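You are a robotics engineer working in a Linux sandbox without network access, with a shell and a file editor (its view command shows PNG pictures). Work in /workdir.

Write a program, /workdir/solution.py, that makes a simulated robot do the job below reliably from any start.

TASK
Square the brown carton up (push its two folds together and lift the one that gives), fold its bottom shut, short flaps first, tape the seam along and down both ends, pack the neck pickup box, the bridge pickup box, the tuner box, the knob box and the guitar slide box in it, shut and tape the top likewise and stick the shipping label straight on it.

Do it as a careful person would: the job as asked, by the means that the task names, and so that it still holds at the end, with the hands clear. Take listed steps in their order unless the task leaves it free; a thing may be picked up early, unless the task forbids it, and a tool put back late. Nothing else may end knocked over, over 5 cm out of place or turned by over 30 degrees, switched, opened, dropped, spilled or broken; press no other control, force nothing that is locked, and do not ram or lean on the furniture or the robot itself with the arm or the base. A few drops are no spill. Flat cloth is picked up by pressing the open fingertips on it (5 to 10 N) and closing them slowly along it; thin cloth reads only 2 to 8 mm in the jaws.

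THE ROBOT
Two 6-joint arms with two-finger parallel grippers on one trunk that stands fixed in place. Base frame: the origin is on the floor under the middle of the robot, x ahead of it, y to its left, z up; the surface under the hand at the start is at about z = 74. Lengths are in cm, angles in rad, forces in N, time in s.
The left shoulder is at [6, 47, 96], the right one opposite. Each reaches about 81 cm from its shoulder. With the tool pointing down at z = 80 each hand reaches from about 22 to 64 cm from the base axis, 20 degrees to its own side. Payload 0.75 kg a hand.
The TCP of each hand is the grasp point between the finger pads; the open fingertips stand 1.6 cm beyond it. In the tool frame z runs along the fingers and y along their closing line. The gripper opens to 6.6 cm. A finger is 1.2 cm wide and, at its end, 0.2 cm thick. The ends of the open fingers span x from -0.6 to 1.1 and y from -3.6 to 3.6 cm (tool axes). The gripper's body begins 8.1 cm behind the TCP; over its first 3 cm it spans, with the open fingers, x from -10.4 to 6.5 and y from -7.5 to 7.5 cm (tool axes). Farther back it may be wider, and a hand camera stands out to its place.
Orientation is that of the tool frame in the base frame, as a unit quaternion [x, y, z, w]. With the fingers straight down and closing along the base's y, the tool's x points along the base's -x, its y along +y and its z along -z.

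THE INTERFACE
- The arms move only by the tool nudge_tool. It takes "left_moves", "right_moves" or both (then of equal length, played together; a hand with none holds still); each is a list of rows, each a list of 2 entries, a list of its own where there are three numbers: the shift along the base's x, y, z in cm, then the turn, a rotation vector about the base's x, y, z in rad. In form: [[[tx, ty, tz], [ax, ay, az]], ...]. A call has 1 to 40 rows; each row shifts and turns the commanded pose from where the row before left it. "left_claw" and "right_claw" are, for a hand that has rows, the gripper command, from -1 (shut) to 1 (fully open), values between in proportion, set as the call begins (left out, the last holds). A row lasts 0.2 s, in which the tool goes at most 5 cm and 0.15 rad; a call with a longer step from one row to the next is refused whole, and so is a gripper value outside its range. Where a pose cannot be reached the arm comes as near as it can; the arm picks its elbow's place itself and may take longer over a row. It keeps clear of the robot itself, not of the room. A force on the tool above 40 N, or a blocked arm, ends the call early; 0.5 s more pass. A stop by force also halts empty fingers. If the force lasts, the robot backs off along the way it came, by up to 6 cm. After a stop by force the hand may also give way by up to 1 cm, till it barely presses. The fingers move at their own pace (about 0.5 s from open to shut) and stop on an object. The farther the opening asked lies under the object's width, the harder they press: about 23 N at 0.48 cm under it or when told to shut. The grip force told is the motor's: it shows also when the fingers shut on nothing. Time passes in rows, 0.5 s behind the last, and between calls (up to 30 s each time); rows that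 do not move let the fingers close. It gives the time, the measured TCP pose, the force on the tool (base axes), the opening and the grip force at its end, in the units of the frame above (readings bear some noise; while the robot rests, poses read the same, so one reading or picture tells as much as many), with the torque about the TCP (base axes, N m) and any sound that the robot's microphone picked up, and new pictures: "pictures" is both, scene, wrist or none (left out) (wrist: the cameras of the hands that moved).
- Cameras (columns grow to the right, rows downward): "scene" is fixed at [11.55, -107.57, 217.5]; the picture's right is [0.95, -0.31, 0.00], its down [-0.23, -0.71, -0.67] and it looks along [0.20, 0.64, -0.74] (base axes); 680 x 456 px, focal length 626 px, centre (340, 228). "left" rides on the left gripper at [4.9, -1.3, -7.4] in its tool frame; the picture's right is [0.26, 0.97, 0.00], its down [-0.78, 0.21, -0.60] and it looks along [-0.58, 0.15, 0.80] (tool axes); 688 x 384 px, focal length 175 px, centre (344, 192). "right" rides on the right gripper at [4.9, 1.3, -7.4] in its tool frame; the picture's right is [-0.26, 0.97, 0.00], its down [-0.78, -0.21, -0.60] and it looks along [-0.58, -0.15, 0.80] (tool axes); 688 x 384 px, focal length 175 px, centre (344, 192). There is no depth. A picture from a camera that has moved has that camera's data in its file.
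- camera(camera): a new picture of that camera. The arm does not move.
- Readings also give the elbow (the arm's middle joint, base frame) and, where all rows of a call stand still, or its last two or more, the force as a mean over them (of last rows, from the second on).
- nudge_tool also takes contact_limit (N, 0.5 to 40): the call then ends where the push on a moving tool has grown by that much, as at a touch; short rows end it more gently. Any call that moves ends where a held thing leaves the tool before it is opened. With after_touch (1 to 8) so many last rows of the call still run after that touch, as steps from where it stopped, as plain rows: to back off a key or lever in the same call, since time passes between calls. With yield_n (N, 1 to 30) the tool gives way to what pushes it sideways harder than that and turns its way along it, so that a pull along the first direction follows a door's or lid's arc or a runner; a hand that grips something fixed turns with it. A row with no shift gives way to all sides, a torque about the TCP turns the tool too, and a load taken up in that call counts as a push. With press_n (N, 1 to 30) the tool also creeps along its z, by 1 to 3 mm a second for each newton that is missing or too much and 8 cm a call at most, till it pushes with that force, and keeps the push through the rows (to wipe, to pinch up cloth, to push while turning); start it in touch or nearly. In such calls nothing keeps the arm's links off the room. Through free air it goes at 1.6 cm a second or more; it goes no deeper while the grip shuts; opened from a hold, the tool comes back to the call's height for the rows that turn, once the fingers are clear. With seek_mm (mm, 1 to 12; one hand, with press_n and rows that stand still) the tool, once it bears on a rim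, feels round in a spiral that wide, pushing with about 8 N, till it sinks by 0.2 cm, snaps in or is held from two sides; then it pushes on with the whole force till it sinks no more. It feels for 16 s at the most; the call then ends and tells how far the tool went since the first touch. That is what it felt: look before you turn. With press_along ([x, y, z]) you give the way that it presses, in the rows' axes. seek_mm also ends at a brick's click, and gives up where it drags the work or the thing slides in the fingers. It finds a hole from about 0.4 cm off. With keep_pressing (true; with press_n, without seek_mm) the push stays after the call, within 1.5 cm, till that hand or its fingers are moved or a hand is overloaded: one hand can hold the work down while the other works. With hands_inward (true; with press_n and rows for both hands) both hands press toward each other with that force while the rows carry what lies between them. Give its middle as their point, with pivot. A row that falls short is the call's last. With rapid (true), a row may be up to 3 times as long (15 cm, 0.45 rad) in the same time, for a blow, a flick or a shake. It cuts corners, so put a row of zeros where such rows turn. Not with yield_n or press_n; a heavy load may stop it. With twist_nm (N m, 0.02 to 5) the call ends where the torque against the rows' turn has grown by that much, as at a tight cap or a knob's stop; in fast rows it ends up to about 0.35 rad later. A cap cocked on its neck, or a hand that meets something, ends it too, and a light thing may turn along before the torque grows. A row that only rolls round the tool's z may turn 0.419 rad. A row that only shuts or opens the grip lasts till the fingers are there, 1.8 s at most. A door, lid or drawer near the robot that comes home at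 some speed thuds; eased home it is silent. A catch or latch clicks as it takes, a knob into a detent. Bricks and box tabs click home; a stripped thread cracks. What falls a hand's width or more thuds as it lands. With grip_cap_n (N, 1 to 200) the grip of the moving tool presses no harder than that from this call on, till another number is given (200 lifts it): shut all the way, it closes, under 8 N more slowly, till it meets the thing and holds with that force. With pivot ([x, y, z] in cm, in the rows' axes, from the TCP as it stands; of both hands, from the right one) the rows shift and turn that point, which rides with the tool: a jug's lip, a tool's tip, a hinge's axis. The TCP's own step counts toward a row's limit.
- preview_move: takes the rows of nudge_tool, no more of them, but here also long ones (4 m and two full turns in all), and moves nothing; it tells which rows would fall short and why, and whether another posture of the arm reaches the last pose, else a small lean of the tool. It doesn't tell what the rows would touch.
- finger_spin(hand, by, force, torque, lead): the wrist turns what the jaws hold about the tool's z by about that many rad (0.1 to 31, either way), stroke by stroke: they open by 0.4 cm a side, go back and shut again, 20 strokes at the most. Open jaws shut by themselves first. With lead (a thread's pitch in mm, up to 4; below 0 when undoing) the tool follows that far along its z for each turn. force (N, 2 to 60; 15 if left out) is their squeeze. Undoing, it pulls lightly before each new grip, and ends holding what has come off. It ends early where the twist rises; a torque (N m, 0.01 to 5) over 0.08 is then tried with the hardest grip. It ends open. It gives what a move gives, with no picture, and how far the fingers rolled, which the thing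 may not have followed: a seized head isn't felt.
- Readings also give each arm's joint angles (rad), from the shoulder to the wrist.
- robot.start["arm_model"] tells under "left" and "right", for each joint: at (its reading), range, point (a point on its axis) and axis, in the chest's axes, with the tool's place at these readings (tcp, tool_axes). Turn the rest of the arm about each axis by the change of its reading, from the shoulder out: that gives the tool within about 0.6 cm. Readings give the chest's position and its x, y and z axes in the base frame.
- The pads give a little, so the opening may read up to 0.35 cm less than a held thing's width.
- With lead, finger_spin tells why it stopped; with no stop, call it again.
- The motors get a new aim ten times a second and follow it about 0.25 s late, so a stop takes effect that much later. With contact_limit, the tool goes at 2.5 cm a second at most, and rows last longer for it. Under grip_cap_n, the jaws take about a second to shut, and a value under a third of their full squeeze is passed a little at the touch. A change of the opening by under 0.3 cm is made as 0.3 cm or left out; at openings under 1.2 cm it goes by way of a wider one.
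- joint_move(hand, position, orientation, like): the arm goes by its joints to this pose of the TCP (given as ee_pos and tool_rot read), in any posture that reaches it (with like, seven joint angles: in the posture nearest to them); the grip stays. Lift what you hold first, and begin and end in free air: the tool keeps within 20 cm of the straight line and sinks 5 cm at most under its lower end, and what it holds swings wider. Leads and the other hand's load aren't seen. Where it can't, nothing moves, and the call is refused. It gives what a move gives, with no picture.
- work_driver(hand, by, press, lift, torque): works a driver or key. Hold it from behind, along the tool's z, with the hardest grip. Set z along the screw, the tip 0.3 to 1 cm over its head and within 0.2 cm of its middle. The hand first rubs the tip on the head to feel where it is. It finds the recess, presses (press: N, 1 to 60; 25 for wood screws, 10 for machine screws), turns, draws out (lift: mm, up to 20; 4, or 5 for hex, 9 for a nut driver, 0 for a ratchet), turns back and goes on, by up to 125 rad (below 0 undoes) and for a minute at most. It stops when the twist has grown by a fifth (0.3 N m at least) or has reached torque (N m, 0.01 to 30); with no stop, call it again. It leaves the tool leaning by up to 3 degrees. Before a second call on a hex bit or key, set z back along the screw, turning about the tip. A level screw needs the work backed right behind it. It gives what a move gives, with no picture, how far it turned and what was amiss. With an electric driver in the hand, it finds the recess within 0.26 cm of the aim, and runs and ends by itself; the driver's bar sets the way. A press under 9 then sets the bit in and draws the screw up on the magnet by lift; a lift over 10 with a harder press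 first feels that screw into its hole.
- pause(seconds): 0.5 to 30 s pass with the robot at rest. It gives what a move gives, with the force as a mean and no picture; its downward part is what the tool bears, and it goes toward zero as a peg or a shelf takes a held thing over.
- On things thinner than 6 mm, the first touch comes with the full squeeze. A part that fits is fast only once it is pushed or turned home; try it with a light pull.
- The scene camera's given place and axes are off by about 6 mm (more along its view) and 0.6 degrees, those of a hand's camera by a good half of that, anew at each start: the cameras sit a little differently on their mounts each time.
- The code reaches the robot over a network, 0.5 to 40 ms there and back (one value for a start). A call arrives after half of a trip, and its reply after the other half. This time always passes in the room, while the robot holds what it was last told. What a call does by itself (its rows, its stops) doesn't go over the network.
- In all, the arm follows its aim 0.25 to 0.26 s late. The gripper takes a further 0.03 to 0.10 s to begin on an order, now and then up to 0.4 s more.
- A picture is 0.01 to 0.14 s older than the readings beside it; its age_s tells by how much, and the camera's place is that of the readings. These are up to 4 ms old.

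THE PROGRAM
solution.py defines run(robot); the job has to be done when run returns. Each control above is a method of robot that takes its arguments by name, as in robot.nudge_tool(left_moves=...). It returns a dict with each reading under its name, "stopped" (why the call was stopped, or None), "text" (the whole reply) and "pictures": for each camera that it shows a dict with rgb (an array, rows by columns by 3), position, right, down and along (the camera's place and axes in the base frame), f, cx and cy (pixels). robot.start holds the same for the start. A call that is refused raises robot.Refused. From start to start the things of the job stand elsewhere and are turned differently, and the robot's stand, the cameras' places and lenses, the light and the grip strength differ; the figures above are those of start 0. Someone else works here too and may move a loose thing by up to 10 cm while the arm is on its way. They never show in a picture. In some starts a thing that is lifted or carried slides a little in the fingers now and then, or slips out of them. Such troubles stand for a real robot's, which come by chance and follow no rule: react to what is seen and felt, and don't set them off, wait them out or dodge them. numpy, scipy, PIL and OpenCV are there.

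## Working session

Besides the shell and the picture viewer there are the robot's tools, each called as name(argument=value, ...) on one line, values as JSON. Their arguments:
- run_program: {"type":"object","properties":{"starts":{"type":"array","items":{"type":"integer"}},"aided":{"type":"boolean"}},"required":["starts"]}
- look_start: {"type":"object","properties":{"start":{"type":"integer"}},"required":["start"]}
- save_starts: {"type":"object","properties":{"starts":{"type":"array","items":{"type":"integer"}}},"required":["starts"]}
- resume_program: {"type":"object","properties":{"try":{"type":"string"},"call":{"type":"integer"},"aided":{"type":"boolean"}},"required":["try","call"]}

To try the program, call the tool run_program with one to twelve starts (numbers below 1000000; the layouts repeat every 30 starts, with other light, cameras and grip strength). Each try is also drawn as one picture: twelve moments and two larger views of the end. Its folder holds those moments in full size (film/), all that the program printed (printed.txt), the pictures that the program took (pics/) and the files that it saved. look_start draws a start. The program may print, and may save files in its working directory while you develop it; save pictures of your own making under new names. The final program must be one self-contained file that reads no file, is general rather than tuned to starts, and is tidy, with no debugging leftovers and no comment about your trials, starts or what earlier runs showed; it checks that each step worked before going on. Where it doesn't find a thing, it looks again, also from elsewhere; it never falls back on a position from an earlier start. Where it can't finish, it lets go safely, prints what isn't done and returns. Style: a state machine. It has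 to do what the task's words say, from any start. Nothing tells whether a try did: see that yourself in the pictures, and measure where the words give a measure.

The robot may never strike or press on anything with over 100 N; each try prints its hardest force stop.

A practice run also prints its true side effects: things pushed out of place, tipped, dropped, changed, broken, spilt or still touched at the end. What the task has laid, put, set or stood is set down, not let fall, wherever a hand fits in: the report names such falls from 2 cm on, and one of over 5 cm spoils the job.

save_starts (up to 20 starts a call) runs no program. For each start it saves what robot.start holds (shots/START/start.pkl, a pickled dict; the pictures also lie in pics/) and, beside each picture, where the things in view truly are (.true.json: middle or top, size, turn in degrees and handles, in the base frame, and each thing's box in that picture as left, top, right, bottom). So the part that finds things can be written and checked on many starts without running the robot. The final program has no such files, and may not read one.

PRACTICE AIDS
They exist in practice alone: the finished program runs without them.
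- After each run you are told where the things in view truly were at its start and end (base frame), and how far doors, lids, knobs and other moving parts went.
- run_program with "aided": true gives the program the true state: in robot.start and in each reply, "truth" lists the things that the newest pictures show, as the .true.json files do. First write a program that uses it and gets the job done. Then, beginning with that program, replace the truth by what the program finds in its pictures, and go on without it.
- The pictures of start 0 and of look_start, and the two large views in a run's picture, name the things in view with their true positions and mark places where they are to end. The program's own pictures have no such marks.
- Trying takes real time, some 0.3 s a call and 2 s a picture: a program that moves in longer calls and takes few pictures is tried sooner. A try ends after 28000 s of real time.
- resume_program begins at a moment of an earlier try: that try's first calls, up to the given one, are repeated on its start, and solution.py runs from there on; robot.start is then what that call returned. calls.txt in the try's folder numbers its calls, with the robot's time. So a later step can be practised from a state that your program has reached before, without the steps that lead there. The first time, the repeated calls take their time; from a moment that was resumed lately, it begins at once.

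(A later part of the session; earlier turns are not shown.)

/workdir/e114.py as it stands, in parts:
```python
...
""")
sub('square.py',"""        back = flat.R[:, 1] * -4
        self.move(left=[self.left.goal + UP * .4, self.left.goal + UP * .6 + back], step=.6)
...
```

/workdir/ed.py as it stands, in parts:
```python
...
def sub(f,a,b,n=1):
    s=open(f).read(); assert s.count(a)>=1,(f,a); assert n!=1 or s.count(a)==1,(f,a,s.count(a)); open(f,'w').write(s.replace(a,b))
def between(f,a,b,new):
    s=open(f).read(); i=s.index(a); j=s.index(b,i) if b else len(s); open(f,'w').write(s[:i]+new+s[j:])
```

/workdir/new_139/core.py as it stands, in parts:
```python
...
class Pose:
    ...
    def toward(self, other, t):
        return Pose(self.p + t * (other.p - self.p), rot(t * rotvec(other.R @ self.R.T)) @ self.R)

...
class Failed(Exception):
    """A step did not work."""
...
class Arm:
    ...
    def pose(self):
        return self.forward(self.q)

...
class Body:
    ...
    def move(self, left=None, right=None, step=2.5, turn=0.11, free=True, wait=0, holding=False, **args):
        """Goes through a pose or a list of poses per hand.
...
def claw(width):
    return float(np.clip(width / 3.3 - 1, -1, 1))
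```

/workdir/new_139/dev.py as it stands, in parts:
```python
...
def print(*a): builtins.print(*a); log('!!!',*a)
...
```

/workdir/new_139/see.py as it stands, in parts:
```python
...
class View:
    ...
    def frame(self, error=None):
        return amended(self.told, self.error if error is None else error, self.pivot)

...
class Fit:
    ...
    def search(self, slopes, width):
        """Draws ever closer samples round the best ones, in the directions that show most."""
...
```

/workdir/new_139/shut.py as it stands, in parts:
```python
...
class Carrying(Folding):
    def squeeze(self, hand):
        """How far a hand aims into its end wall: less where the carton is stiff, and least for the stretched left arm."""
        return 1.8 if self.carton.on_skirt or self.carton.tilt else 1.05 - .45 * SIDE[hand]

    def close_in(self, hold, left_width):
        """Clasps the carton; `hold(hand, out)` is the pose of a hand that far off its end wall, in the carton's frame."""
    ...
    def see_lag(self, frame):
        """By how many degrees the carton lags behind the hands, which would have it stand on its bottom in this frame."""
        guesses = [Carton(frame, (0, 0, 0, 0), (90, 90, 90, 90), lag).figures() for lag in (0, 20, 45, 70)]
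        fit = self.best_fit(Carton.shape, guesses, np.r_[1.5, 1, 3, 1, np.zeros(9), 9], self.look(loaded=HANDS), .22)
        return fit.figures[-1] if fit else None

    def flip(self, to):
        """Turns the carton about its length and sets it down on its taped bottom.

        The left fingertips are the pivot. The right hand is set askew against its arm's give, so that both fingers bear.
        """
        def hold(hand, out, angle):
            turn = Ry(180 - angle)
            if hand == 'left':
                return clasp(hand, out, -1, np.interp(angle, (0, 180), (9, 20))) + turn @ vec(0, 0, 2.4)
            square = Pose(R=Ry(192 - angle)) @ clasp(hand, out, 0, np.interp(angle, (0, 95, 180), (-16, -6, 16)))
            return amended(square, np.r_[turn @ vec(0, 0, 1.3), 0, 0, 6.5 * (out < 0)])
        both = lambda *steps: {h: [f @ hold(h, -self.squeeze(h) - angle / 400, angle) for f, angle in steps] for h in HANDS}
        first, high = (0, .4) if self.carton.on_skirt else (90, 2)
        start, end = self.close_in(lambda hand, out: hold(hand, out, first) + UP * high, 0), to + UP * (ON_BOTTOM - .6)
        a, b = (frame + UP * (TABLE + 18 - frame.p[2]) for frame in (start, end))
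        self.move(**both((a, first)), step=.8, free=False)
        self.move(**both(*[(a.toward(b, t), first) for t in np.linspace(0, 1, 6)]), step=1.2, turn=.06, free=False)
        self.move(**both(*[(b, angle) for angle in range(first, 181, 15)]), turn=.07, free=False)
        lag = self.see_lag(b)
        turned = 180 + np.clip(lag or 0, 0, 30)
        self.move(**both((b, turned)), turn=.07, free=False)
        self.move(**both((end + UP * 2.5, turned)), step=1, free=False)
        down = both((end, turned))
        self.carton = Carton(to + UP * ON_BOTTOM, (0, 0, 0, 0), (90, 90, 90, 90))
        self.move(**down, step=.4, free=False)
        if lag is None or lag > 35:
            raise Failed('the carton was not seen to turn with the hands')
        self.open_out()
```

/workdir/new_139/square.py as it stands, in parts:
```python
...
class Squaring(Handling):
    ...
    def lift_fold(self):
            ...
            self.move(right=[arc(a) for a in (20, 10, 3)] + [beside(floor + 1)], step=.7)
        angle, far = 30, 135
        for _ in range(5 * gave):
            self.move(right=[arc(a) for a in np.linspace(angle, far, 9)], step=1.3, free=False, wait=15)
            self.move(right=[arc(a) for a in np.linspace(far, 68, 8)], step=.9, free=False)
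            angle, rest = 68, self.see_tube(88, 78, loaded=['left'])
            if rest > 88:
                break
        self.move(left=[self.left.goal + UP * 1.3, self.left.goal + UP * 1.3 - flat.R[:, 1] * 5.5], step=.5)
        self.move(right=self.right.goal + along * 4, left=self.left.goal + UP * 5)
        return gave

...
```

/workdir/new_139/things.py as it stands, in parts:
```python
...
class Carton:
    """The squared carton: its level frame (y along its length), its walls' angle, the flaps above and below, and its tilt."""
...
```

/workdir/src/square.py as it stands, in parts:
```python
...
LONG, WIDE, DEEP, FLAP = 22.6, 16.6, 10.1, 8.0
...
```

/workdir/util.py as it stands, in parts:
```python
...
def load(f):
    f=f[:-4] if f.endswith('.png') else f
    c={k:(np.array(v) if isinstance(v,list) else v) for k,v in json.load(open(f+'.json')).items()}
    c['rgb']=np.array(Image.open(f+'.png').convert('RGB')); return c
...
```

View /workdir/v.png

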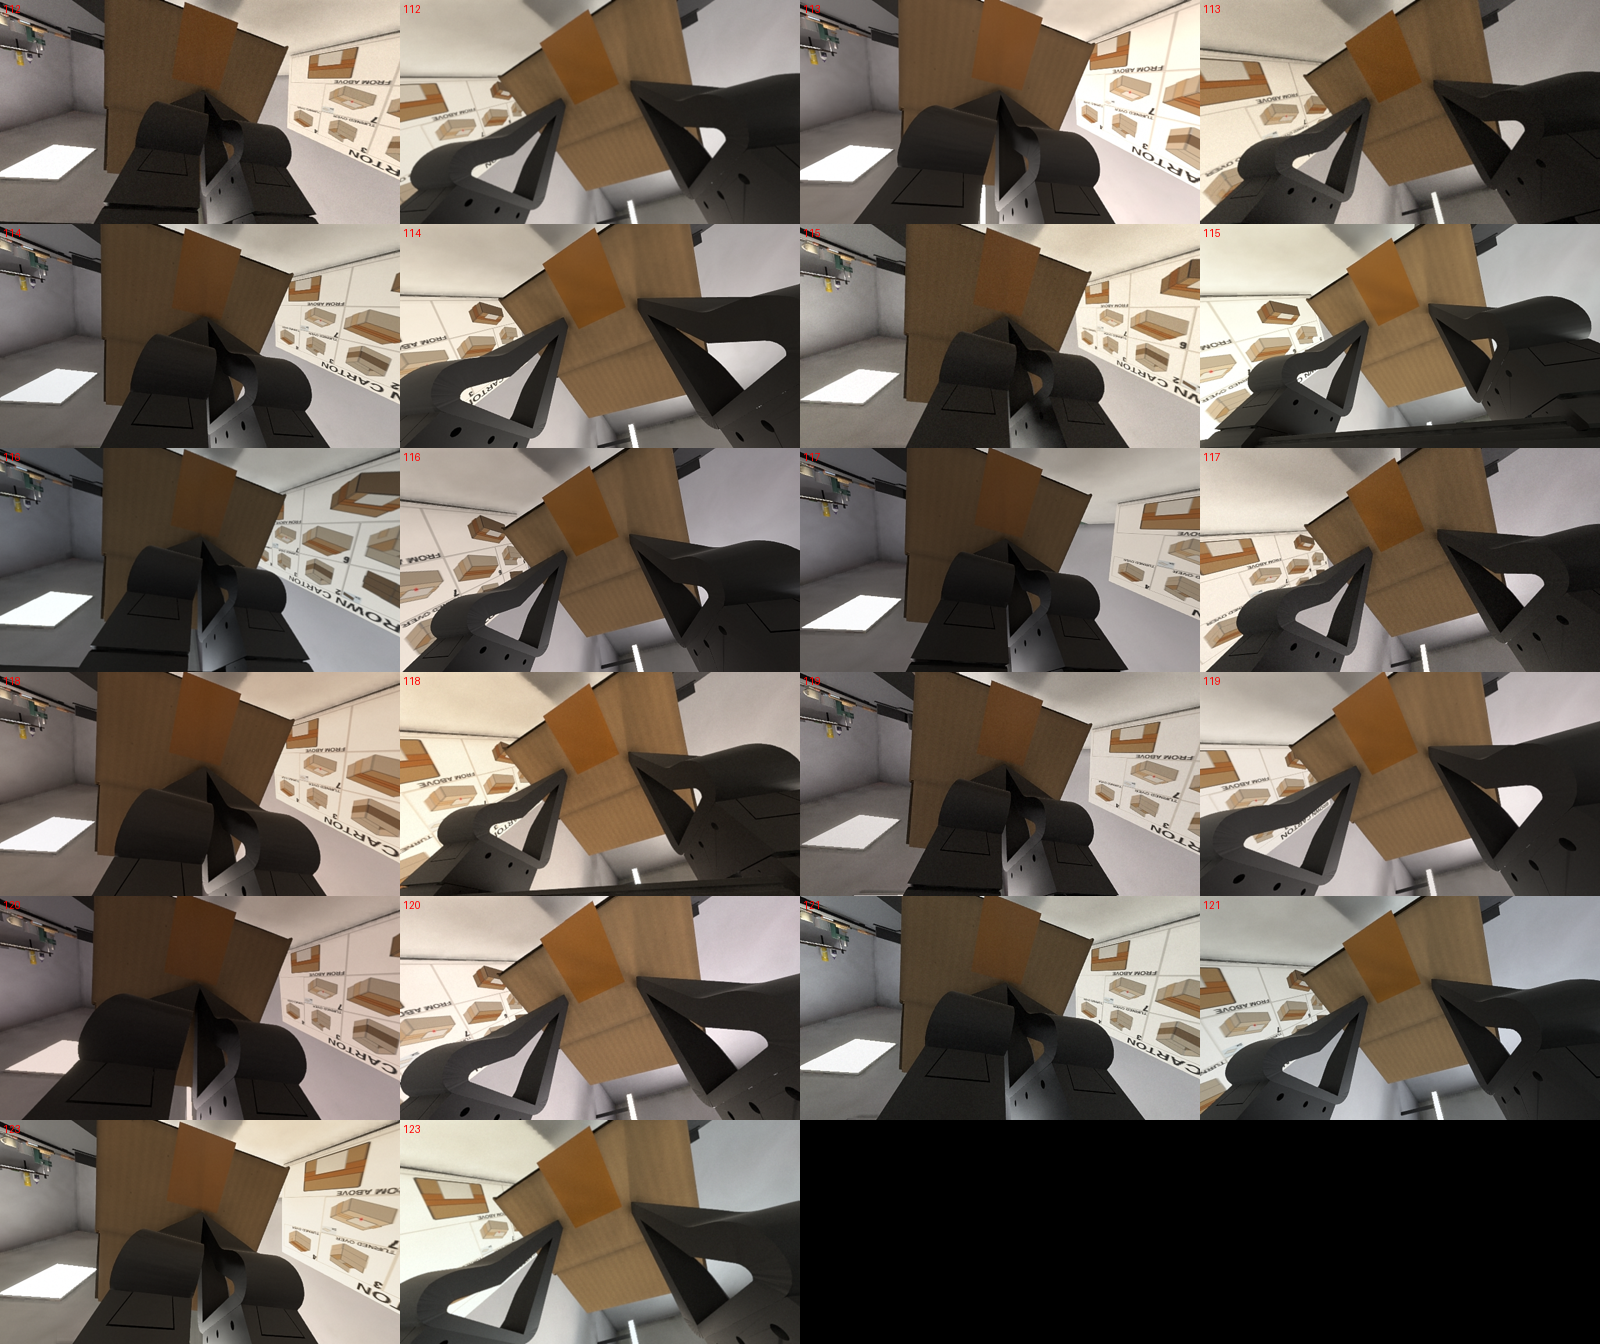

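```bash
cd /workdir && python3 - <<'E'
from ed import *
sub('square.py',"self.move(left=[self.left.goal + UP * 1.3, self.left.goal + UP * 1.3 - flat.R[:, 1] * 5.5], step=.5)",
"""self.move(left=self.left.goal + UP * 1.1, step=.5, wait=2, left_claw=claw(1.5))
        self.move(left=self.left.goal - flat.R[:, 1] * 5.5, step=.5)""")
between('shut.py',"        both = lambda *steps: {h: [f @ hold(h, -self.squeeze(h) - angle / 400","        if lag is None or lag > 35",
'''
        def carry(*steps, **how):
            poses = {h: [f @ hold(h, -self.squeeze(h) - angle / 400, angle) for f, angle in steps] for h in HANDS}
            self.move(**poses, free=False, **how)
            if np.linalg.norm(self.left.pose(TIP) - self.right.pose(TIP)) < LONG - 1.8:
                raise Failed('the carton has slipped from between the hands')
        first, high = (0, .4) if self.carton.on_skirt else (90, 2)
        start, end = self.close_in(lambda hand, out: hold(hand, out, first) + UP * high, 0), to + UP * (ON_BOTTOM - .6)
        a, b = (frame + UP * (TABLE + 18 - frame.p[2]) for frame in (start, end))
        carry((a, first), step=.8)
        carry(*[(a.toward(b, t), first) for t in np.linspace(0, 1, 6)], step=1.2, turn=.06)
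        carry(*[(b, angle) for angle in range(first, 181, 15)], turn=.07)
        lag = self.see_lag(b)
        turned = 180 + np.clip(lag or 0, 0, 30)
        carry((b, turned), turn=.07)
        carry((end + UP * 2.5, turned), step=1)
        self.carton = Carton(to + UP * ON_BOTTOM, (0, 0, 0, 0), (90, 90, 90, 90))
        carry((end, turned), step=.4)
''')
E
cat ed.py; sed -n '/def flip/,$p' new/shut.py; grep -h "flip:" runs/1[01]?_start*/trace.txt runs/12[1-9]*/trace.txt 2>/dev/null | grep -E "^[0-9]" | python3 -c "
import sys,re,numpy as np
D=[]
for l in sys.stdin:
    m=re.search(r'flip:(\d+)\s+l\[([^\]]*)\].* r\[([^\]]*)\]',l)
    if m: D.append((np.linalg.norm(np.array(m[2].split(),float)-np.array(m[3].split(),float)),l.strip()[:200]))
D.sort(); print(len(D)); [print('%.1f'%d,l) for d,l in D[:8]]; print(np.percentile([d for d,l in D],[5,50,95]))"
```

```text
import os
os.chdir('/workdir/new')
def sub(f,a,b,n=1):
    s=open(f).read(); assert s.count(a)>=1,(f,a); assert n!=1 or s.count(a)==1,(f,a,s.count(a)); open(f,'w').write(s.replace(a,b))
def between(f,a,b,new):
    s=open(f).read(); i=s.index(a); j=s.index(b,i) if b else len(s); open(f,'w').write(s[:i]+new+s[j:])
    def flip(self, to):
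        """Turns the carton about its length and sets it down on its taped bottom.

        The left fingertips are the pivot. The right hand is set askew against its arm's give, so that both fingers bear.
        """
        def hold(hand, out, angle):
            turn = Ry(180 - angle)
            if hand == 'left':
                return clasp(hand, out, -1, np.interp(angle, (0, 180), (9, 20))) + turn @ vec(0, 0, 2.4)
            square = Pose(R=Ry(192 - angle)) @ clasp(hand, out, 0, np.interp(angle, (0, 95, 180), (-16, -6, 16)))
            return amended(square, np.r_[turn @ vec(0, 0, 1.3), 0, 0, 6.5 * (out < 0)])

        def carry(*steps, **how):
            poses = {h: [f @ hold(h, -self.squeeze(h) - angle / 400, angle) for f, angle in steps] for h in HANDS}
            self.move(**poses, free=False, **how)
            if np.linalg.norm(self.left.pose(TIP) - self.right.pose(TIP)) < LONG - 1.8:
                raise Failed('the carton has slipped from between the hands')
        first, high = (0, .4) if self.carton.on_skirt else (90, 2)
        start, end = self.close_in(lambda hand, out: hold(hand, out, first) + UP * high, 0), to + UP * (ON_BOTTOM - .6)
        a, b = (frame + UP * (TABLE + 18 - frame.p[2]) for frame in (start, end))
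        carry((a, first), step=.8)
        carry(*[(a.toward(b, t), first) for t in np.linspace(0, 1, 6)], step=1.2, turn=.06)
        carry(*[(b, angle) for angle in range(first, 181, 15)], turn=.07)
        lag = self.see_lag(b)
        turned = 180 + np.clip(lag or 0, 0, 30)
        carry((b, turned), turn=.07)
        carry((end + UP * 2.5, turned), step=1)
        self.carton = Carton(to + UP * ON_BOTTOM, (0, 0, 0, 0), (90, 90, 90, 90))
        carry((end, turned), step=.4)
        if lag is None or lag > 35:
            raise Failed('the carton was not seen to turn with the hands')
        self.open_out()
489
18.8 301 491 turn_over:1974>flip:1592  l[-2.9  8.6  0.2]>[-0.3  0.6 -3.3] F[2 0 1] w0.0 r[-3.8 -9.6 -4.6]>[ 0.2 -0.1 -0.1] F[ 6  2 -8] w6.6 [50.5  5.2 79.2] y65.7 t0 w90 [9 6 -1 1]
18.9 300 488 turn_over:1974>flip:1590  l[-3.2  9.   7.1]>[-0.   0.3  0.6] F[ 9 -3  0] w0.0 r[-3.5 -9.8  5.7]>[-0.   0.   0.4] F[ 8  4 -6] w6.6 [47.4  6.5 82.7] y65.4 t20 w90 [0 6 -1 -0]
21.4 296 486 turn_over:1974>flip:1588  l[-1.2  9.8  7.2]>[-0.9 -0.6  0.7] F[ 8  3 -5] w0.0 r[ -1.5 -11.5   5.5]>[-1.7  1.6  0.7] F[11 -2 -7] w6.6 [49.8  1.4 89.8] y21.8 t44 w90 [4 20 -1 0]
21.6 295 484 turn_over:1974>flip:1588  l[ 0.9 10.3  6.8]>[-1.4 -1.2  0.6] F[ 8  4 -5] w0.0 r[ -1.2 -11.2   5.5]>[-1.2  1.3  0.5] F[ 2 -6 -9] w6.6 [47.9  1.6 86.2] y14.6 t21 w90 [2 19 0 0]
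22.2 294 475 turn_over:1974>flip:1587  l[-0.3 10.9  1.3]>[-1.8 -1.8  0.6] F[ 8  6 -9] w0.0 r[ -1.9 -11.2   3. ]>[-1.2  1.4  0.6] F[ 7 -6 -5] w6.6 [42.3 -0.1 83.3] y-1.3 t0 w90 [4 16 0 0]
22.4 293 473 turn_over:1974>flip:1586  l[ 1.8 11.3  1.2]>[-1.7 -1.9  0.7] F[ 8  7 -9] w0.0 r[  1.2 -11.    2.9]>[-1.3  1.5  0.7] F[ 8 -5 -6] w6.6 [44.8  0.4 83.2] y1.6 t0 w90 [4 15 0 0]
22.7 252 417 turn_over:1842>flip:1514  l[17.2 22.8  1.7]>[-1.7 -1.8  0.2] F[-6 12  2] w0.0 r[3.7 4.6 3.2]>[-1.5  2.   0.4] F[ 8 -9 -6] w6.6 [42.5 -0.1 91.6] y-1.8 t1 w90 [90 90 90 90]
22.8 310 502 turn_over:1921>flip:1557  l[16.5 22.6  1.5]>[-1.8 -1.8  0.4] F[-6 11  3] w0.0 r[2.9 4.4 3.3]>[-1.5  2.   0.3] F[ 7 -7 -6] w6.6 [42.8 -0.4 91.4] y-1.3 t1 w90 [90 90 90 90]
[22.95543508 23.2234795  23.52292491]
```

```bash
cd /workdir && sed -i 's/self.left.goal + UP \* 1.1, step=.5, wait=2/self.left.goal + UP * 1.4, step=.5, wait=2/' new/square.py && ./b.sh fold_bottom 2
```

```text
(no output)
```

run_program(starts=[122,92,113], aided=true)

```text
start 122: the program ran to its end; ended at 159 s after 106 calls; force stops 0; side effects: ship carton right bottom is still touched; picture: runs/141_start122/film.png
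truly, at the start (base frame, cm): brown carton middle [44.4, 13.1, 74.2], turned -84.0 degrees; neck pickup box middle [37.2, 33.0, 75.8], turned -85.0 degrees; brown carton inside top [39.9, 12.6, 82.3], turned -84.0 degrees; bridge pickup box middle [49.2, 33.8, 75.8], turned -99.0 degrees; tuner box middle [45.9, 44.4, 75.7], turned 156.0 degrees; knob box middle [54.4, 52.9, 75.3], turned 88.0 degrees; guitar slide box middle [44.0, -39.6, 75.5], turned -19.0 degrees; shipping label middle [59.9, 37.9, 81.5], turned -86.0 degrees; brown carton back bottom flap middle [37.0, -3.8, 75.1], turned to 0.0 degrees (shut 90.0, open 0.0); brown carton front bottom flap middle [35.3, 12.1, 74.2], turned to 0.0 degrees (shut 90.0, open 0.0); brown carton left bottom flap middle [35.4, 15.2, 74.8], turned to 0.0 degrees (shut 90.0, open 0.0); brown carton back wall middle [46.0, -2.8, 75.1], turned to 178.0 degrees (shut 90.0, open 0.0); brown carton left wall middle [44.1, 16.1, 74.8], turned to 2.0 degrees (shut 90.0, open 0.0); brown carton back top flap middle [55.1, -1.9, 75.1], turned to 0.0 degrees (shut 90.0, open 0.0); brown carton front top flap middle [53.5, 14.0, 74.2], turned to 0.0 degrees (shut 90.0, open 0.0); label feeder middle [62.5, 38.1, 77.7], turned -86.0 degrees
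truly, at the end (base frame, cm): brown carton middle [37.8, 22.3, 87.4], turned -68.0 degrees; brown carton inside top [39.6, 31.2, 89.4], turned -68.0 degrees; tuner box middle [45.9, 44.4, 75.7], turned 156.0 degrees; knob box middle [54.4, 52.9, 75.3], turned 88.0 degrees; guitar slide box middle [44.0, -39.6, 75.5], turned -19.0 degrees; brown carton right bottom flap middle [37.4, 31.2, 101.5], turned to 6.9 degrees (shut 90.0, open 0.0); brown carton back bottom flap middle [41.5, 39.9, 93.0], turned to -1.4 degrees (shut 90.0, open 0.0); brown carton right wall middle [44.1, 25.7, 100.0], turned to 83.9 degrees (shut 90.0, open 0.0); brown carton front bottom flap middle [30.8, 27.8, 89.4], turned to -1.4 degrees (shut 90.0, open 0.0); brown carton back wall middle [48.4, 34.3, 91.0], turned to 96.1 degrees (shut 90.0, open 0.0); brown carton right top flap middle [50.7, 20.4, 98.1], turned to -0.0 degrees (shut 90.0, open 0.0); brown carton left bottom flap middle [35.4, 36.2, 80.3], turned to 1.0 degrees (shut 90.0, open 0.0); brown carton back top flap middle [55.3, 28.7, 89.0], turned to 0.5 degrees (shut 90.0, open 0.0); brown carton left wall middle [42.0, 30.9, 78.4], turned to 83.9 degrees (shut 90.0, open 0.0); brown carton front top flap middle [44.7, 16.7, 85.4], turned to -0.8 degrees (shut 90.0, open 0.0); brown carton left top flap middle [48.7, 25.5, 76.6], turned to 2.3 degrees (shut 90.0, open 0.0)
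truly, parts that move: brown carton back bottom flap turns from 90 (shut) to 0 (open) degrees: 0 at the start, -1.5 to 0 on the way, -1.4 at the end; brown carton front bottom flap turns from 90 (shut) to 0 (open) degrees: 0 at the start, -3.3 to 1.1 on the way, -1.4 at the end; brown carton left bottom flap turns from 90 (shut) to 0 (open) degrees: 0 at the start, 0 to 2.2 on the way, 1 at the end; brown carton back wall turns from 90 (shut) to 0 (open) degrees: 178 at the start, 45 to 178 on the way, 96.1 at the end; brown carton left wall turns from 90 (shut) to 0 (open) degrees: 2 at the start, 2 to 87.3 on the way, 83.9 at the end; brown carton back top flap turns from 90 (shut) to 0 (open) degrees: 0 at the start, 0 to 0.5 on the way, 0.5 at the end; brown carton front top flap turns from 90 (shut) to 0 (open) degrees: 0 at the start, -1 to 0.1 on the way, -0.8 at the end; brown carton left top flap turns from 90 (shut) to 0 (open) degrees: 0 at the start, 0 to 3.3 on the way, 2.3 at the end
stand_carton: the carton is not lying as it should
stand_carton: the carton is not lying as it should
END stand_carton {'stand_carton': 2}

start 92: the program ran to its end; ended at 162 s after 108 calls; force stops 0; side effects: none; picture: runs/141_start92/film.png
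truly, at the start (base frame, cm): brown carton middle [44.4, 13.1, 74.2], turned -84.0 degrees; neck pickup box middle [37.2, 33.0, 75.8], turned -85.0 degrees; brown carton inside top [39.9, 12.6, 82.3], turned -84.0 degrees; bridge pickup box middle [49.2, 33.8, 75.8], turned -99.0 degrees; tuner box middle [45.9, 44.4, 75.7], turned 156.0 degrees; knob box middle [54.4, 52.9, 75.3], turned 88.0 degrees; guitar slide box middle [44.0, -39.6, 75.5], turned -19.0 degrees; shipping label middle [59.9, 37.9, 81.5], turned -86.0 degrees; brown carton back bottom flap middle [37.0, -3.8, 75.1], turned to 0.0 degrees (shut 90.0, open 0.0); brown carton front bottom flap middle [35.3, 12.1, 74.2], turned to 0.0 degrees (shut 90.0, open 0.0); brown carton back wall middle [46.0, -2.8, 75.1], turned to 178.0 degrees (shut 90.0, open 0.0); brown carton left bottom flap middle [35.4, 15.2, 74.8], turned to 0.0 degrees (shut 90.0, open 0.0); brown carton left wall middle [44.1, 16.1, 74.8], turned to 2.0 degrees (shut 90.0, open 0.0); label feeder middle [62.5, 38.1, 77.7], turned -86.0 degrees; brown carton left top flap middle [52.8, 17.0, 74.8], turned to 0.0 degrees (shut 90.0, open 0.0); brown carton back top flap middle [55.1, -1.9, 75.1], turned to 0.0 degrees (shut 90.0, open 0.0)
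truly, at the end (base frame, cm): brown carton middle [37.8, 29.6, 88.5], turned 44.0 degrees; neck pickup box middle [37.2, 33.0, 75.8], turned -85.0 degrees; brown carton inside top [40.2, 38.3, 85.9], turned 44.0 degrees; guitar slide box middle [44.0, -39.6, 75.5], turned -19.0 degrees; shipping label middle [59.9, 37.9, 81.5], turned -86.0 degrees; brown carton right bottom flap middle [40.0, 44.1, 99.1], turned to -1.1 degrees (shut 90.0, open 0.0); brown carton right wall middle [46.2, 37.8, 99.0], turned to 71.4 degrees (shut 90.0, open 0.0); brown carton front bottom flap middle [31.4, 36.1, 88.5], turned to -1.1 degrees (shut 90.0, open 0.0); brown carton right top flap middle [52.3, 31.6, 99.0], turned to -0.0 degrees (shut 90.0, open 0.0); brown carton back bottom flap middle [43.2, 47.7, 88.3], turned to -1.4 degrees (shut 90.0, open 0.0); brown carton front top flap middle [44.2, 23.1, 88.5], turned to -0.8 degrees (shut 90.0, open 0.0); brown carton back top flap middle [55.9, 34.5, 88.3], turned to 0.2 degrees (shut 90.0, open 0.0); brown carton left bottom flap middle [35.0, 39.2, 77.9], turned to 1.1 degrees (shut 90.0, open 0.0); brown carton left wall middle [41.2, 32.9, 77.8], turned to 71.4 degrees (shut 90.0, open 0.0); brown carton left top flap middle [47.3, 26.7, 77.9], turned to 1.2 degrees (shut 90.0, open 0.0); red tape gun middle [52.6, -63.5, 76.9], turned -49.0 degrees
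truly, parts that move: brown carton back bottom flap turns from 90 (shut) to 0 (open) degrees: 0 at the start, -1.5 to 0 on the way, -1.4 at the end; brown carton front bottom flap turns from 90 (shut) to 0 (open) degrees: 0 at the start, -1.2 to 1.1 on the way, -1.1 at the end; brown carton back wall turns from 90 (shut) to 0 (open) degrees: 178 at the start, 45 to 178 on the way, 108.6 at the end; brown carton left bottom flap turns from 90 (shut) to 0 (open) degrees: 0 at the start, 0 to 2.2 on the way, 1.1 at the end; brown carton left wall turns from 90 (shut) to 0 (open) degrees: 2 at the start, 2 to 91 on the way, 71.4 at the end; brown carton left top flap turns from 90 (shut) to 0 (open) degrees: 0 at the start, 0 to 2.7 on the way, 1.2 at the end; brown carton back top flap turns from 90 (shut) to 0 (open) degrees: 0 at the start, 0 to 0.2 on the way, 0.2 at the end; brown carton right bottom flap turns from 90 (shut) to 0 (open) degrees: -0 at the start, -1.4 to 0.2 on the way, -1.1 at the end
stand_carton: the carton is not lying as it should
stand_carton: the carton is not lying as it should
END stand_carton {'stand_carton': 2}

start 113: the program ran to its end; ended at 188 s after 129 calls; force stops 0; side effects: none; picture: runs/141_start113/film.png
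truly, at the start (base frame, cm): neck pickup box middle [33.3, 46.9, 75.8], turned -29.0 degrees; brown carton inside top [43.1, 19.1, 82.3], turned -108.0 degrees; bridge pickup box middle [44.3, 38.8, 75.8], turned 120.0 degrees; tuner box middle [36.7, 57.3, 75.7], turned -30.0 degrees; knob box middle [61.6, 56.6, 75.3], turned -115.0 degrees; guitar slide box middle [40.6, -31.4, 75.5], turned -155.0 degrees; shipping label middle [58.5, 41.7, 81.5], turned -77.0 degrees; brown carton back bottom flap middle [33.8, 5.3, 75.1], turned to 0.0 degrees (shut 90.0, open 0.0); brown carton back wall middle [42.5, 2.5, 75.1], turned to 178.0 degrees (shut 90.0, open 0.0); brown carton right wall middle [41.5, -0.4, 74.5], turned to 2.0 degrees (shut 90.0, open 0.0); brown carton front bottom flap middle [38.7, 20.5, 74.2], turned to 0.0 degrees (shut 90.0, open 0.0); brown carton back top flap middle [51.2, -0.3, 75.1], turned to 0.0 degrees (shut 90.0, open 0.0); brown carton left bottom flap middle [39.9, 23.3, 74.8], turned to 0.0 degrees (shut 90.0, open 0.0); brown carton left wall middle [48.3, 20.6, 74.8], turned to 2.0 degrees (shut 90.0, open 0.0); red tape gun middle [44.1, -19.9, 76.9], turned 1.0 degrees; brown carton front top flap middle [56.0, 15.0, 74.2], turned to 0.0 degrees (shut 90.0, open 0.0)
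truly, at the end (base frame, cm): brown carton middle [46.4, 27.6, 90.2], turned 44.0 degrees; neck pickup box middle [33.3, 46.9, 75.8], turned -29.0 degrees; brown carton inside top [39.4, 32.8, 93.5], turned 44.0 degrees; bridge pickup box middle [44.3, 38.8, 75.8], turned 120.0 degrees; tuner box middle [36.7, 57.3, 75.7], turned -30.0 degrees; knob box middle [61.6, 56.6, 75.3], turned -115.0 degrees; guitar slide box middle [41.5, -40.1, 75.5], turned -168.0 degrees; shipping label middle [58.5, 41.7, 81.5], turned -77.0 degrees; brown carton back bottom flap middle [35.3, 40.3, 98.6], turned to -1.3 degrees (shut 90.0, open 0.0); brown carton right bottom flap middle [47.0, 40.4, 102.5], turned to -1.3 degrees (shut 90.0, open 0.0); brown carton front bottom flap middle [43.3, 25.8, 98.6], turned to -1.4 degrees (shut 90.0, open 0.0); brown carton left bottom flap middle [32.1, 26.0, 94.0], turned to 1.2 degrees (shut 90.0, open 0.0); brown carton back wall middle [38.5, 42.0, 90.2], turned to 104.8 degrees (shut 90.0, open 0.0); brown carton right wall middle [49.9, 42.0, 94.4], turned to 75.2 degrees (shut 90.0, open 0.0); brown carton left wall middle [35.0, 27.6, 85.9], turned to 75.2 degrees (shut 90.0, open 0.0); brown carton back top flap middle [41.7, 43.7, 81.8], turned to 0.1 degrees (shut 90.0, open 0.0)
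truly, parts that move: brown carton back bottom flap turns from 90 (shut) to 0 (open) degrees: 0 at the start, -1.3 to 0 on the way, -1.3 at the end; brown carton back wall turns from 90 (shut) to 0 (open) degrees: 178 at the start, 45 to 178 on the way, 104.8 at the end; brown carton right wall turns from 90 (shut) to 0 (open) degrees: 2 at the start, 2 to 135 on the way, 75.2 at the end; brown carton front bottom flap turns from 90 (shut) to 0 (open) degrees: 0 at the start, -1.5 to 1.2 on the way, -1.4 at the end; brown carton back top flap turns from 90 (shut) to 0 (open) degrees: 0 at the start, 0 to 0.1 on the way, 0.1 at the end; brown carton left bottom flap turns from 90 (shut) to 0 (open) degrees: 0 at the start, 0 to 3.2 on the way, 1.2 at the end; brown carton left wall turns from 90 (shut) to 0 (open) degrees: 2 at the start, 2 to 84.2 on the way, 75.2 at the end; brown carton front top flap turns from 90 (shut) to 0 (open) degrees: 0 at the start, 0 to 1.3 on the way, 0.9 at the end
stand_carton: the carton is not lying as it should
stand_carton: the carton is not lying as it should
END stand_carton {'stand_carton': 2}
```

```bash
cd /workdir && grep -E "pin_flat|lift_fold|stand_up|see_tube" runs/141_start113/trace.txt | cut -c1-200; grep -E "pin_flat|lift_fold|stand_up" runs/141_start122/trace.txt | cut -c1-200;  ls runs/141_start113/pics | grep png | tail -24 | tr '\n' ' '
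```

```text
66 97 pin_flat:1370>close_on:1077  l[36.3 -0.5 76. ]>[-0.1  0.4 -0. ] F[-4  8  5] w0.0 r[53.9 -3.9 76.8]>[-0.2 -0.2 -0. ] F[-2 -2  3] w0.0 [50.4 -6.2 74.7] y-1.6 t0 w2 [0 ? 0 0]
70 100 square_up:2010>pin_flat:1371 P10 r[54.1 -3.7 75.5]>[-0.2 -0.2  1.3] F[-11  -9  12] w0.0 [50.4 -6.1 74.7] y-1.5 t0 w2 [0 ? 0 0]
71 101 square_up:2010>pin_flat:1372  l[36.6 -0.1 75.2]>[-0. -0. -0.] F[ 2 -1  3] w0.0 [50.4 -6.1 74.7] y-1.5 t0 w2 [0 ? 0 0]
72 104 square_up:2010>pin_flat:1373 P5 l[36.6  0.4 73.9]>[ 0.  -0.4  1.4] F[-3 10  8] w0.0 [50.5 -6.1 74.7] y-1.5 t0 w2 [0 ? -0 0]
73 105 square_up:2010>pin_flat:1374  l[37.1 -0.3 74.4]>[-0.1  0.2  0.1] F[-1  0 -6] w0.0 [50.5 -6.1 74.7] y-1.5 t0 w2 [0 ? -0 0]
74 106 square_up:2010>pin_flat:1374  l[37.  -0.4 74.7]>[ 0.   0.2 -0.3] F[ 4 -8 -7] w0.0 [50.5 -6.1 74.7] y-1.6 t0 w2 [0 ? -0 0]
75 108 square_up:2010>pin_flat:1375  l[38.8 -0.4 74.3]>[0.7 0.2 0.1] F[-5  8  3] w0.0 [50.5 -6.1 74.7] y-1.3 t0 w2 [0 ? 0 0]
76 111 square_up:2010>pin_flat:1376 P6 l[39.  -0.6 74.2]>[0.6 0.4 0.3] F[-9 12  9] w0.0 [50.6 -6.1 74.7] y-1.1 t0 w2 [0 ? -0 0]
77 113 square_up:2010>pin_flat:1377 P12 l[39.1 -0.7 74.1]>[-0.1  0.   0. ] F[-12  15  15] w0.0 [50.7 -6.1 74.7] y-1.1 t0 w2 [0 ? -0 0]
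78 114 square_up:2010>pin_flat:1378  r[54.2 -3.8 78.2]>[-0.1  0.1  1.3] F[13 10 -6] w0.0 [50.8 -6.2 74.7] y-1.1 t0 w2 [0 ? -0 0]
79 118 square_up:2011>lift_fold:1387  r[ 48.8 -24.1  77.1]>[ 0.4 -0.1 -0.5] F[2 1 3] w6.6 [50.9 -6.3 74.7] y-1.1 t0 w2 [0 ? -0 0]
80 120 square_up:2011>lift_fold:1388 P5 r[ 48.8 -24.1  75.1]>[-0.   0.1  2. ] F[ 1 -1  7] w6.6 [50.9 -6.4 74.7] y-1.1 t0 w2 [0 ? 0 0]
81 121 square_up:2011>lift_fold:1394  r[ 49.1 -24.1  75.4]>[ 0.1 -0.1  0. ] F[-8 -3  1] w6.6 [51.  -6.4 74.7] y-1.1 t0 w2 [0 ? 0 0]
82 123 square_up:2011>lift_fold:1395  r[ 49.9 -23.2  75.2]>[-0.7  1.6  0.2] F[-10 -10   4] w6.6 [51.2 -6.2 74.7] y-0.2 t0 w2 [0 ? -0 0]
83 126 square_up:2011>lift_fold:1396  r[ 49.8 -20.5  83.2]>[-0.8  0.9  0.3] F[10  0 -7] w6.6 [51.3 -5.  78.4] y-0.0 t0 w30 [0 ? 0 0]
see lift_fold:1398 #86 p35 lrs q0.72/512 m85 z6 tube [ 51.6   2.  -90.4  29.6] d[ 0.3 -0.1] -0.4 true w30 z0.3
87 135 square_up:2011>lift_fold:1405  r[50.4  1.7 85.6]>[-0.7  0.9  0. ] F[-14 -16   7] w6.6 [51.4  7.8 80. ] y0.7 t0 w135 [? 0 0 0]
88 140 square_up:2011>lift_fold:1406  r[ 49.5 -12.4  88.8]>[-0.4 -0.   0.1] F[ 9  5 -4] w6.6 [51.5  1.5 82.3] y0.7 t0 w86 [? 0 0 ?]
see lift_fold:1407 #91 p38 lrs q0.73/474 m81 z8 tube [ 51.7   2.  -89.9  85.6] d[ 0.3 -0.1] -0.6 true w86 z0.2
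92 148 square_up:2011>lift_fold:1405  r[50.4  2.1 85.9]>[-0.6  0.6 -0.3] F[-15 -18   8] w6.6 [51.4  7.8 80. ] y1.0 t0 w135 [? 0 -0 0]
93 153 square_up:2011>lift_fold:1406  r[ 49.5 -12.5  88.7]>[-0.3 -0.   0.2] F[10  5 -4] w6.6 [51.5  2.3 82.4] y1.0 t0 w91 [? 0 0 ?]
see lift_fold:1407 #96 p41 lrs q0.74/498 m88 z4 tube [ 51.8   2.1 -89.7  90.7] d[ 0.2 -0.1] -0.7 true w91 z0.2
97 155 square_up:2011>lift_fold:1410  l[39.8 -0.6 74.8]>[-1.1 -0.1  0.8] F[  5 -12  -5] w1.5 [51.1  2.4 82.4] y0.6 t0 w89 [0 0 0 0]
98 158 square_up:2011>lift_fold:1411  l[35.1  0.  74.8]>[-0.8 -0.5  0. ] F[  6 -11  -5] w1.5 [46.4  1.9 82.2] y1.2 t0 w80 [? 0 0 ?]
99 159 square_up:2011>lift_fold:1412  l[34.4 -0.2 79.3]>[0.7 0.2 0.5] F[  3 -11  -7] w1.5 r[ 49.5 -16.5  88.7]>[-0.4  0.   0.2] F[10  4 -5] w6.6 [46.8  1.6 84.3] y1.1 t10 w80 [0 0 1 0]
103 165 stand_carton:2016>stand_up:1421  l[33.5 14.3 84.9]>[ 0.   0.6 -0.7] F[ 1 -1  3] w5.0 r[31.9 -7.4 84.6]>[ 0.1  0.1 -0.4] F[-2 -6  4] w5.0 [36.4 24.6 87.4] y-10.1 t7 w84 [2 ? ? 1]
   at failure p50 [36.3 24.6 87.4] y-10.3 t7 w84 [2 0 0 1] ['stand_carton:2016', 'stand_up:1422', 'lying:1418', 'see_tube:1089']
   at failure p56 [42.4 34.8 90.2] y-45.6 t23 w75 [1 -1 -1 -1] ['stand_carton:2016', 'stand_up:1421', 'lying:1418', 'see_tube:1089']
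   at failure p62 [42.4 34.8 90.1] y-45.6 t23 w75 [1 -1 -1 -1] ['stand_carton:2016', 'stand_up:1421', 'lying:1418', 'see_tube:1089']
44 70 pin_flat:1370>close_on:1077  l[36.4 -0.7 76.7]>[-0.   0.3 -0.7] F[-2  8  4] w0.0 r[53.8 -4.2 76.8]>[ 0.1 -0.1  0. ] F[2 0 3] w0.0 [50.5 -5.9 74.7] y-0.8 t0 w2 [0 ? 0 0]
48 74 square_up:2010>pin_flat:1371 P10 r[53.8 -4.  75.3]>[-0.2 -0.1  1.3] F[-8 -7 13] w0.0 [50.6 -5.9 74.7] y-0.7 t0 w2 [0 ? 0 0]
49 74 square_up:2010>pin_flat:1372  l[36.8 -0.6 75.6]>[-0.3  0.4 -0.4] F[ 0 -3  3] w0.0 [50.6 -5.9 74.7] y-0.7 t0 w2 [0 ? 0 0]
50 77 square_up:2010>pin_flat:1373 P5 l[36.7 -0.4 74.4]>[ 0.1 -0.3  1.2] F[-4  8  9] w0.0 [50.6 -5.9 74.7] y-0.8 t0 w2 [0 ? 0 0]
51 78 square_up:2010>pin_flat:1374  l[36.9 -0.3 74.9]>[-0.   0.1  0.1] F[ 2 -7 -6] w0.0 [50.6 -5.8 74.7] y-0.8 t0 w2 [0 ? 0 0]
52 80 square_up:2010>pin_flat:1375  l[38.5 -0.7 74.7]>[0.9 0.4 0.2] F[-9 14  6] w0.0 [50.7 -5.9 74.7] y-0.5 t0 w2 [0 ? 0 0]
53 83 square_up:2010>pin_flat:1376 P6 l[38.6 -0.9 74.7]>[0.8 0.5 0.3] F[-9 13  9] w0.0 [50.8 -5.9 74.7] y-0.1 t0 w2 [0 ? -0 0]
54 85 square_up:2010>pin_flat:1377 P12 l[38.7 -0.9 74.7]>[-0.1  0.1  0. ] F[-10  14  14] w0.0 [50.9 -5.9 74.7] y0.0 t0 w2 [0 ? -0 0]
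55 86 square_up:2010>pin_flat:1378  r[54.  -4.1 78.1]>[-0.2  0.1  1.1] F[ 3  1 -6] w0.0 [51.1 -6.1 74.7] y0.0 t0 w2 [0 ? 0 0]
56 90 square_up:2011>lift_fold:1387  r[ 49.  -24.2  77.2]>[ 0.1 -0.1 -0.6] F[0 0 4] w6.6 [51.2 -6.2 74.7] y0.1 t0 w2 [0 ? 0 0]
57 93 square_up:2011>lift_fold:1388 P5 r[ 49.1 -24.3  74.9]>[-0.1  0.1  2.3] F[-1  0  9] w6.6 [51.2 -6.2 74.7] y0.1 t0 w2 [0 ? 0 0]
58 93 square_up:2011>lift_fold:1394  r[ 49.  -24.2  75.2]>[ 0.  -0.1  0. ] F[ 9  4 -5] w6.6 [51.3 -6.2 74.7] y0.0 t0 w2 [0 ? 0 0]
59 95 square_up:2011>lift_fold:1395  r[ 49.9 -23.4  75. ]>[-0.8  1.6  0.1] F[-9 -9  3] w6.6 [51.4 -6.1 74.7] y0.6 t0 w2 [0 ? -0 0]
60 98 square_up:2011>lift_fold:1396  r[ 50.2 -21.7  83.1]>[-1.3  2.   0.2] F[ 8 -4 -4] w6.6 [51.6 -5.  78.2] y1.2 t0 w28 [0 ? -0 0]
see lift_fold:1398 #63 p28 lrs q0.72/434 m74 z3 tube [ 51.8   2.  -89.3  27. ] d[ 0.3 -0.3] -0.4 true w28 z0.3
64 107 square_up:2011>lift_fold:1405  r[50.3  1.8 85.4]>[-0.7  0.7 -0. ] F[-12 -14   6] w6.6 [51.4  8.  80. ] y2.2 t0 w135 [? -0 0 0]
65 112 square_up:2011>lift_fold:1406  r[ 49.3 -12.7  88.4]>[-0.2  0.1  0.3] F[10  4 -5] w6.6 [51.6  1.8 82.3] y2.3 t0 w86 [0 0 -0 0]
see lift_fold:1407 #68 p31 lrs q0.81/449 m89 z9 tube [ 51.9   1.9 -88.7  85.6] d[ 0.3 -0.5] -1.0 true w86 z0.2
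69 119 square_up:2011>lift_fold:1405  r[50.4  1.9 85.6]>[-0.8  0.6 -0.3] F[-11 -14   8] w6.6 [51.4  8.1 80. ] y2.4 t0 w135 [? 0 -0 0]
70 124 square_up:2011>lift_fold:1406  r[ 49.3 -12.8  88.3]>[-0.2  0.1  0.4] F[ 9  5 -4] w6.6 [51.7  2.6 82.4] y2.4 t0 w91 [? -0 0 ?]
see lift_fold:1407 #73 p34 lrs q0.81/439 m91 z2 tube [ 52.    2.  -88.1  90.6] d[ 0.3 -0.5] -0.6 true w91 z0.2
74 126 square_up:2011>lift_fold:1410  l[39.7 -1.1 75.3]>[-1.3  0.   0.8] F[  4 -11  -7] w1.5 [51.4  2.6 82.3] y1.7 t0 w89 [0 0 -0 0]
75 129 square_up:2011>lift_fold:1411  l[34.9 -0.5 75.3]>[-0.6 -0.4  0. ] F[  5 -11  -6] w1.4 [46.6  2.  82.2] y2.5 t0 w79 [0 0 -0 0]
76 130 square_up:2011>lift_fold:1412  l[34.2 -0.7 79.9]>[0.7 0.2 0.4] F[  3 -12  -7] w1.5 r[ 49.4 -16.8  88.5]>[-0.4  0.2  0.2] F[ 9  4 -4] w6.6 [46.9  1.9 84.4] y2.9 t10 w79 [0 0 1 0]
80 137 stand_carton:2016>stand_up:1421  l[33.4 11.6 87.4]>[ 0.4  2.3 -3.2] F[-2  2 17] w5.2 r[33.3 -8.3 84.5]>[ 0.1 -0.2 -0.4] F[-1 -7  3] w5.0 [39.2 22.8 89.5] y23.7 t13 w70 [? ? ? -1]
   at failure p43 [39.  22.6 87.7] y-0.3 t11 w87 [1 -0 0 -1] ['stand_carton:2016', 'stand_up:1422', 'lying:1418', 'see_tube:1089']
   at failure p49 [44.4 30.7 92.8] y-78.5 t27 w75 [1 -1 -1 -2] ['stand_carton:2016', 'stand_up:1421', 'lying:1418', 'see_tube:1089']
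   at failure p55 [43.1 28.3 89.2] y22.0 t14 w84 [1 7 -1 -1] ['stand_carton:2016', 'stand_up:1421', 'lying:1418', 'see_tube:1089']
110_left.png 111_right.png 112_scene.png 116_left.png 117_right.png 118_scene.png 120_left.png 121_right.png 122_scene.png 123_left.png 124_right.png 125_scene.png 131_left.png 132_right.png 133_scene.png 134_left.png 135_right.png 136_scene.png 141_left.png 142_right.png 143_scene.png 144_left.png 145_right.png 146_scene.png 
```

```bash
cd /workdir && cat > pinsheet.py <<'E'
import sys,glob,json,re
from PIL import Image, ImageDraw
rows=[]
for d in sum([sorted(glob.glob('runs/%s_start*'%a)) for a in sys.argv[1:]],[]):
    fs=[]
    for f in sorted(glob.glob(d+'/pics/*_left.json')):
        if '.true' in f: continue
        j=json.load(open(f))
        if j['right'][2]>.6 and j['position'][2]<86 and j['along'][0]>.5 and j['along'][1]<-.5: fs.append((f,j['position'][2]))
    low=[f for f,z in fs if z<81]; high=[f for f,z in fs if z>83]
    if low and high: rows.append((d,low[-1].replace('json','png'),high[0].replace('json','png')))
W=Image.new('RGB',(1600,200*((len(rows)+3)//4)))
for i,(d,a,b) in enumerate(rows):
    for k,f in enumerate((a,b)):
        im=Image.open(f).crop((265,95,395,225)).resize((200,200),Image.LANCZOS).point(lambda v:int(255*(v/255)**.6)); ImageDraw.Draw(im).text((3,3),d[5:],fill='red'); W.paste(im,(400*(i%4)+200*k,200*(i//4)))
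W.save('v.png')
E
python3 pinsheet.py 141 139 120
```

```text
(no output)
```

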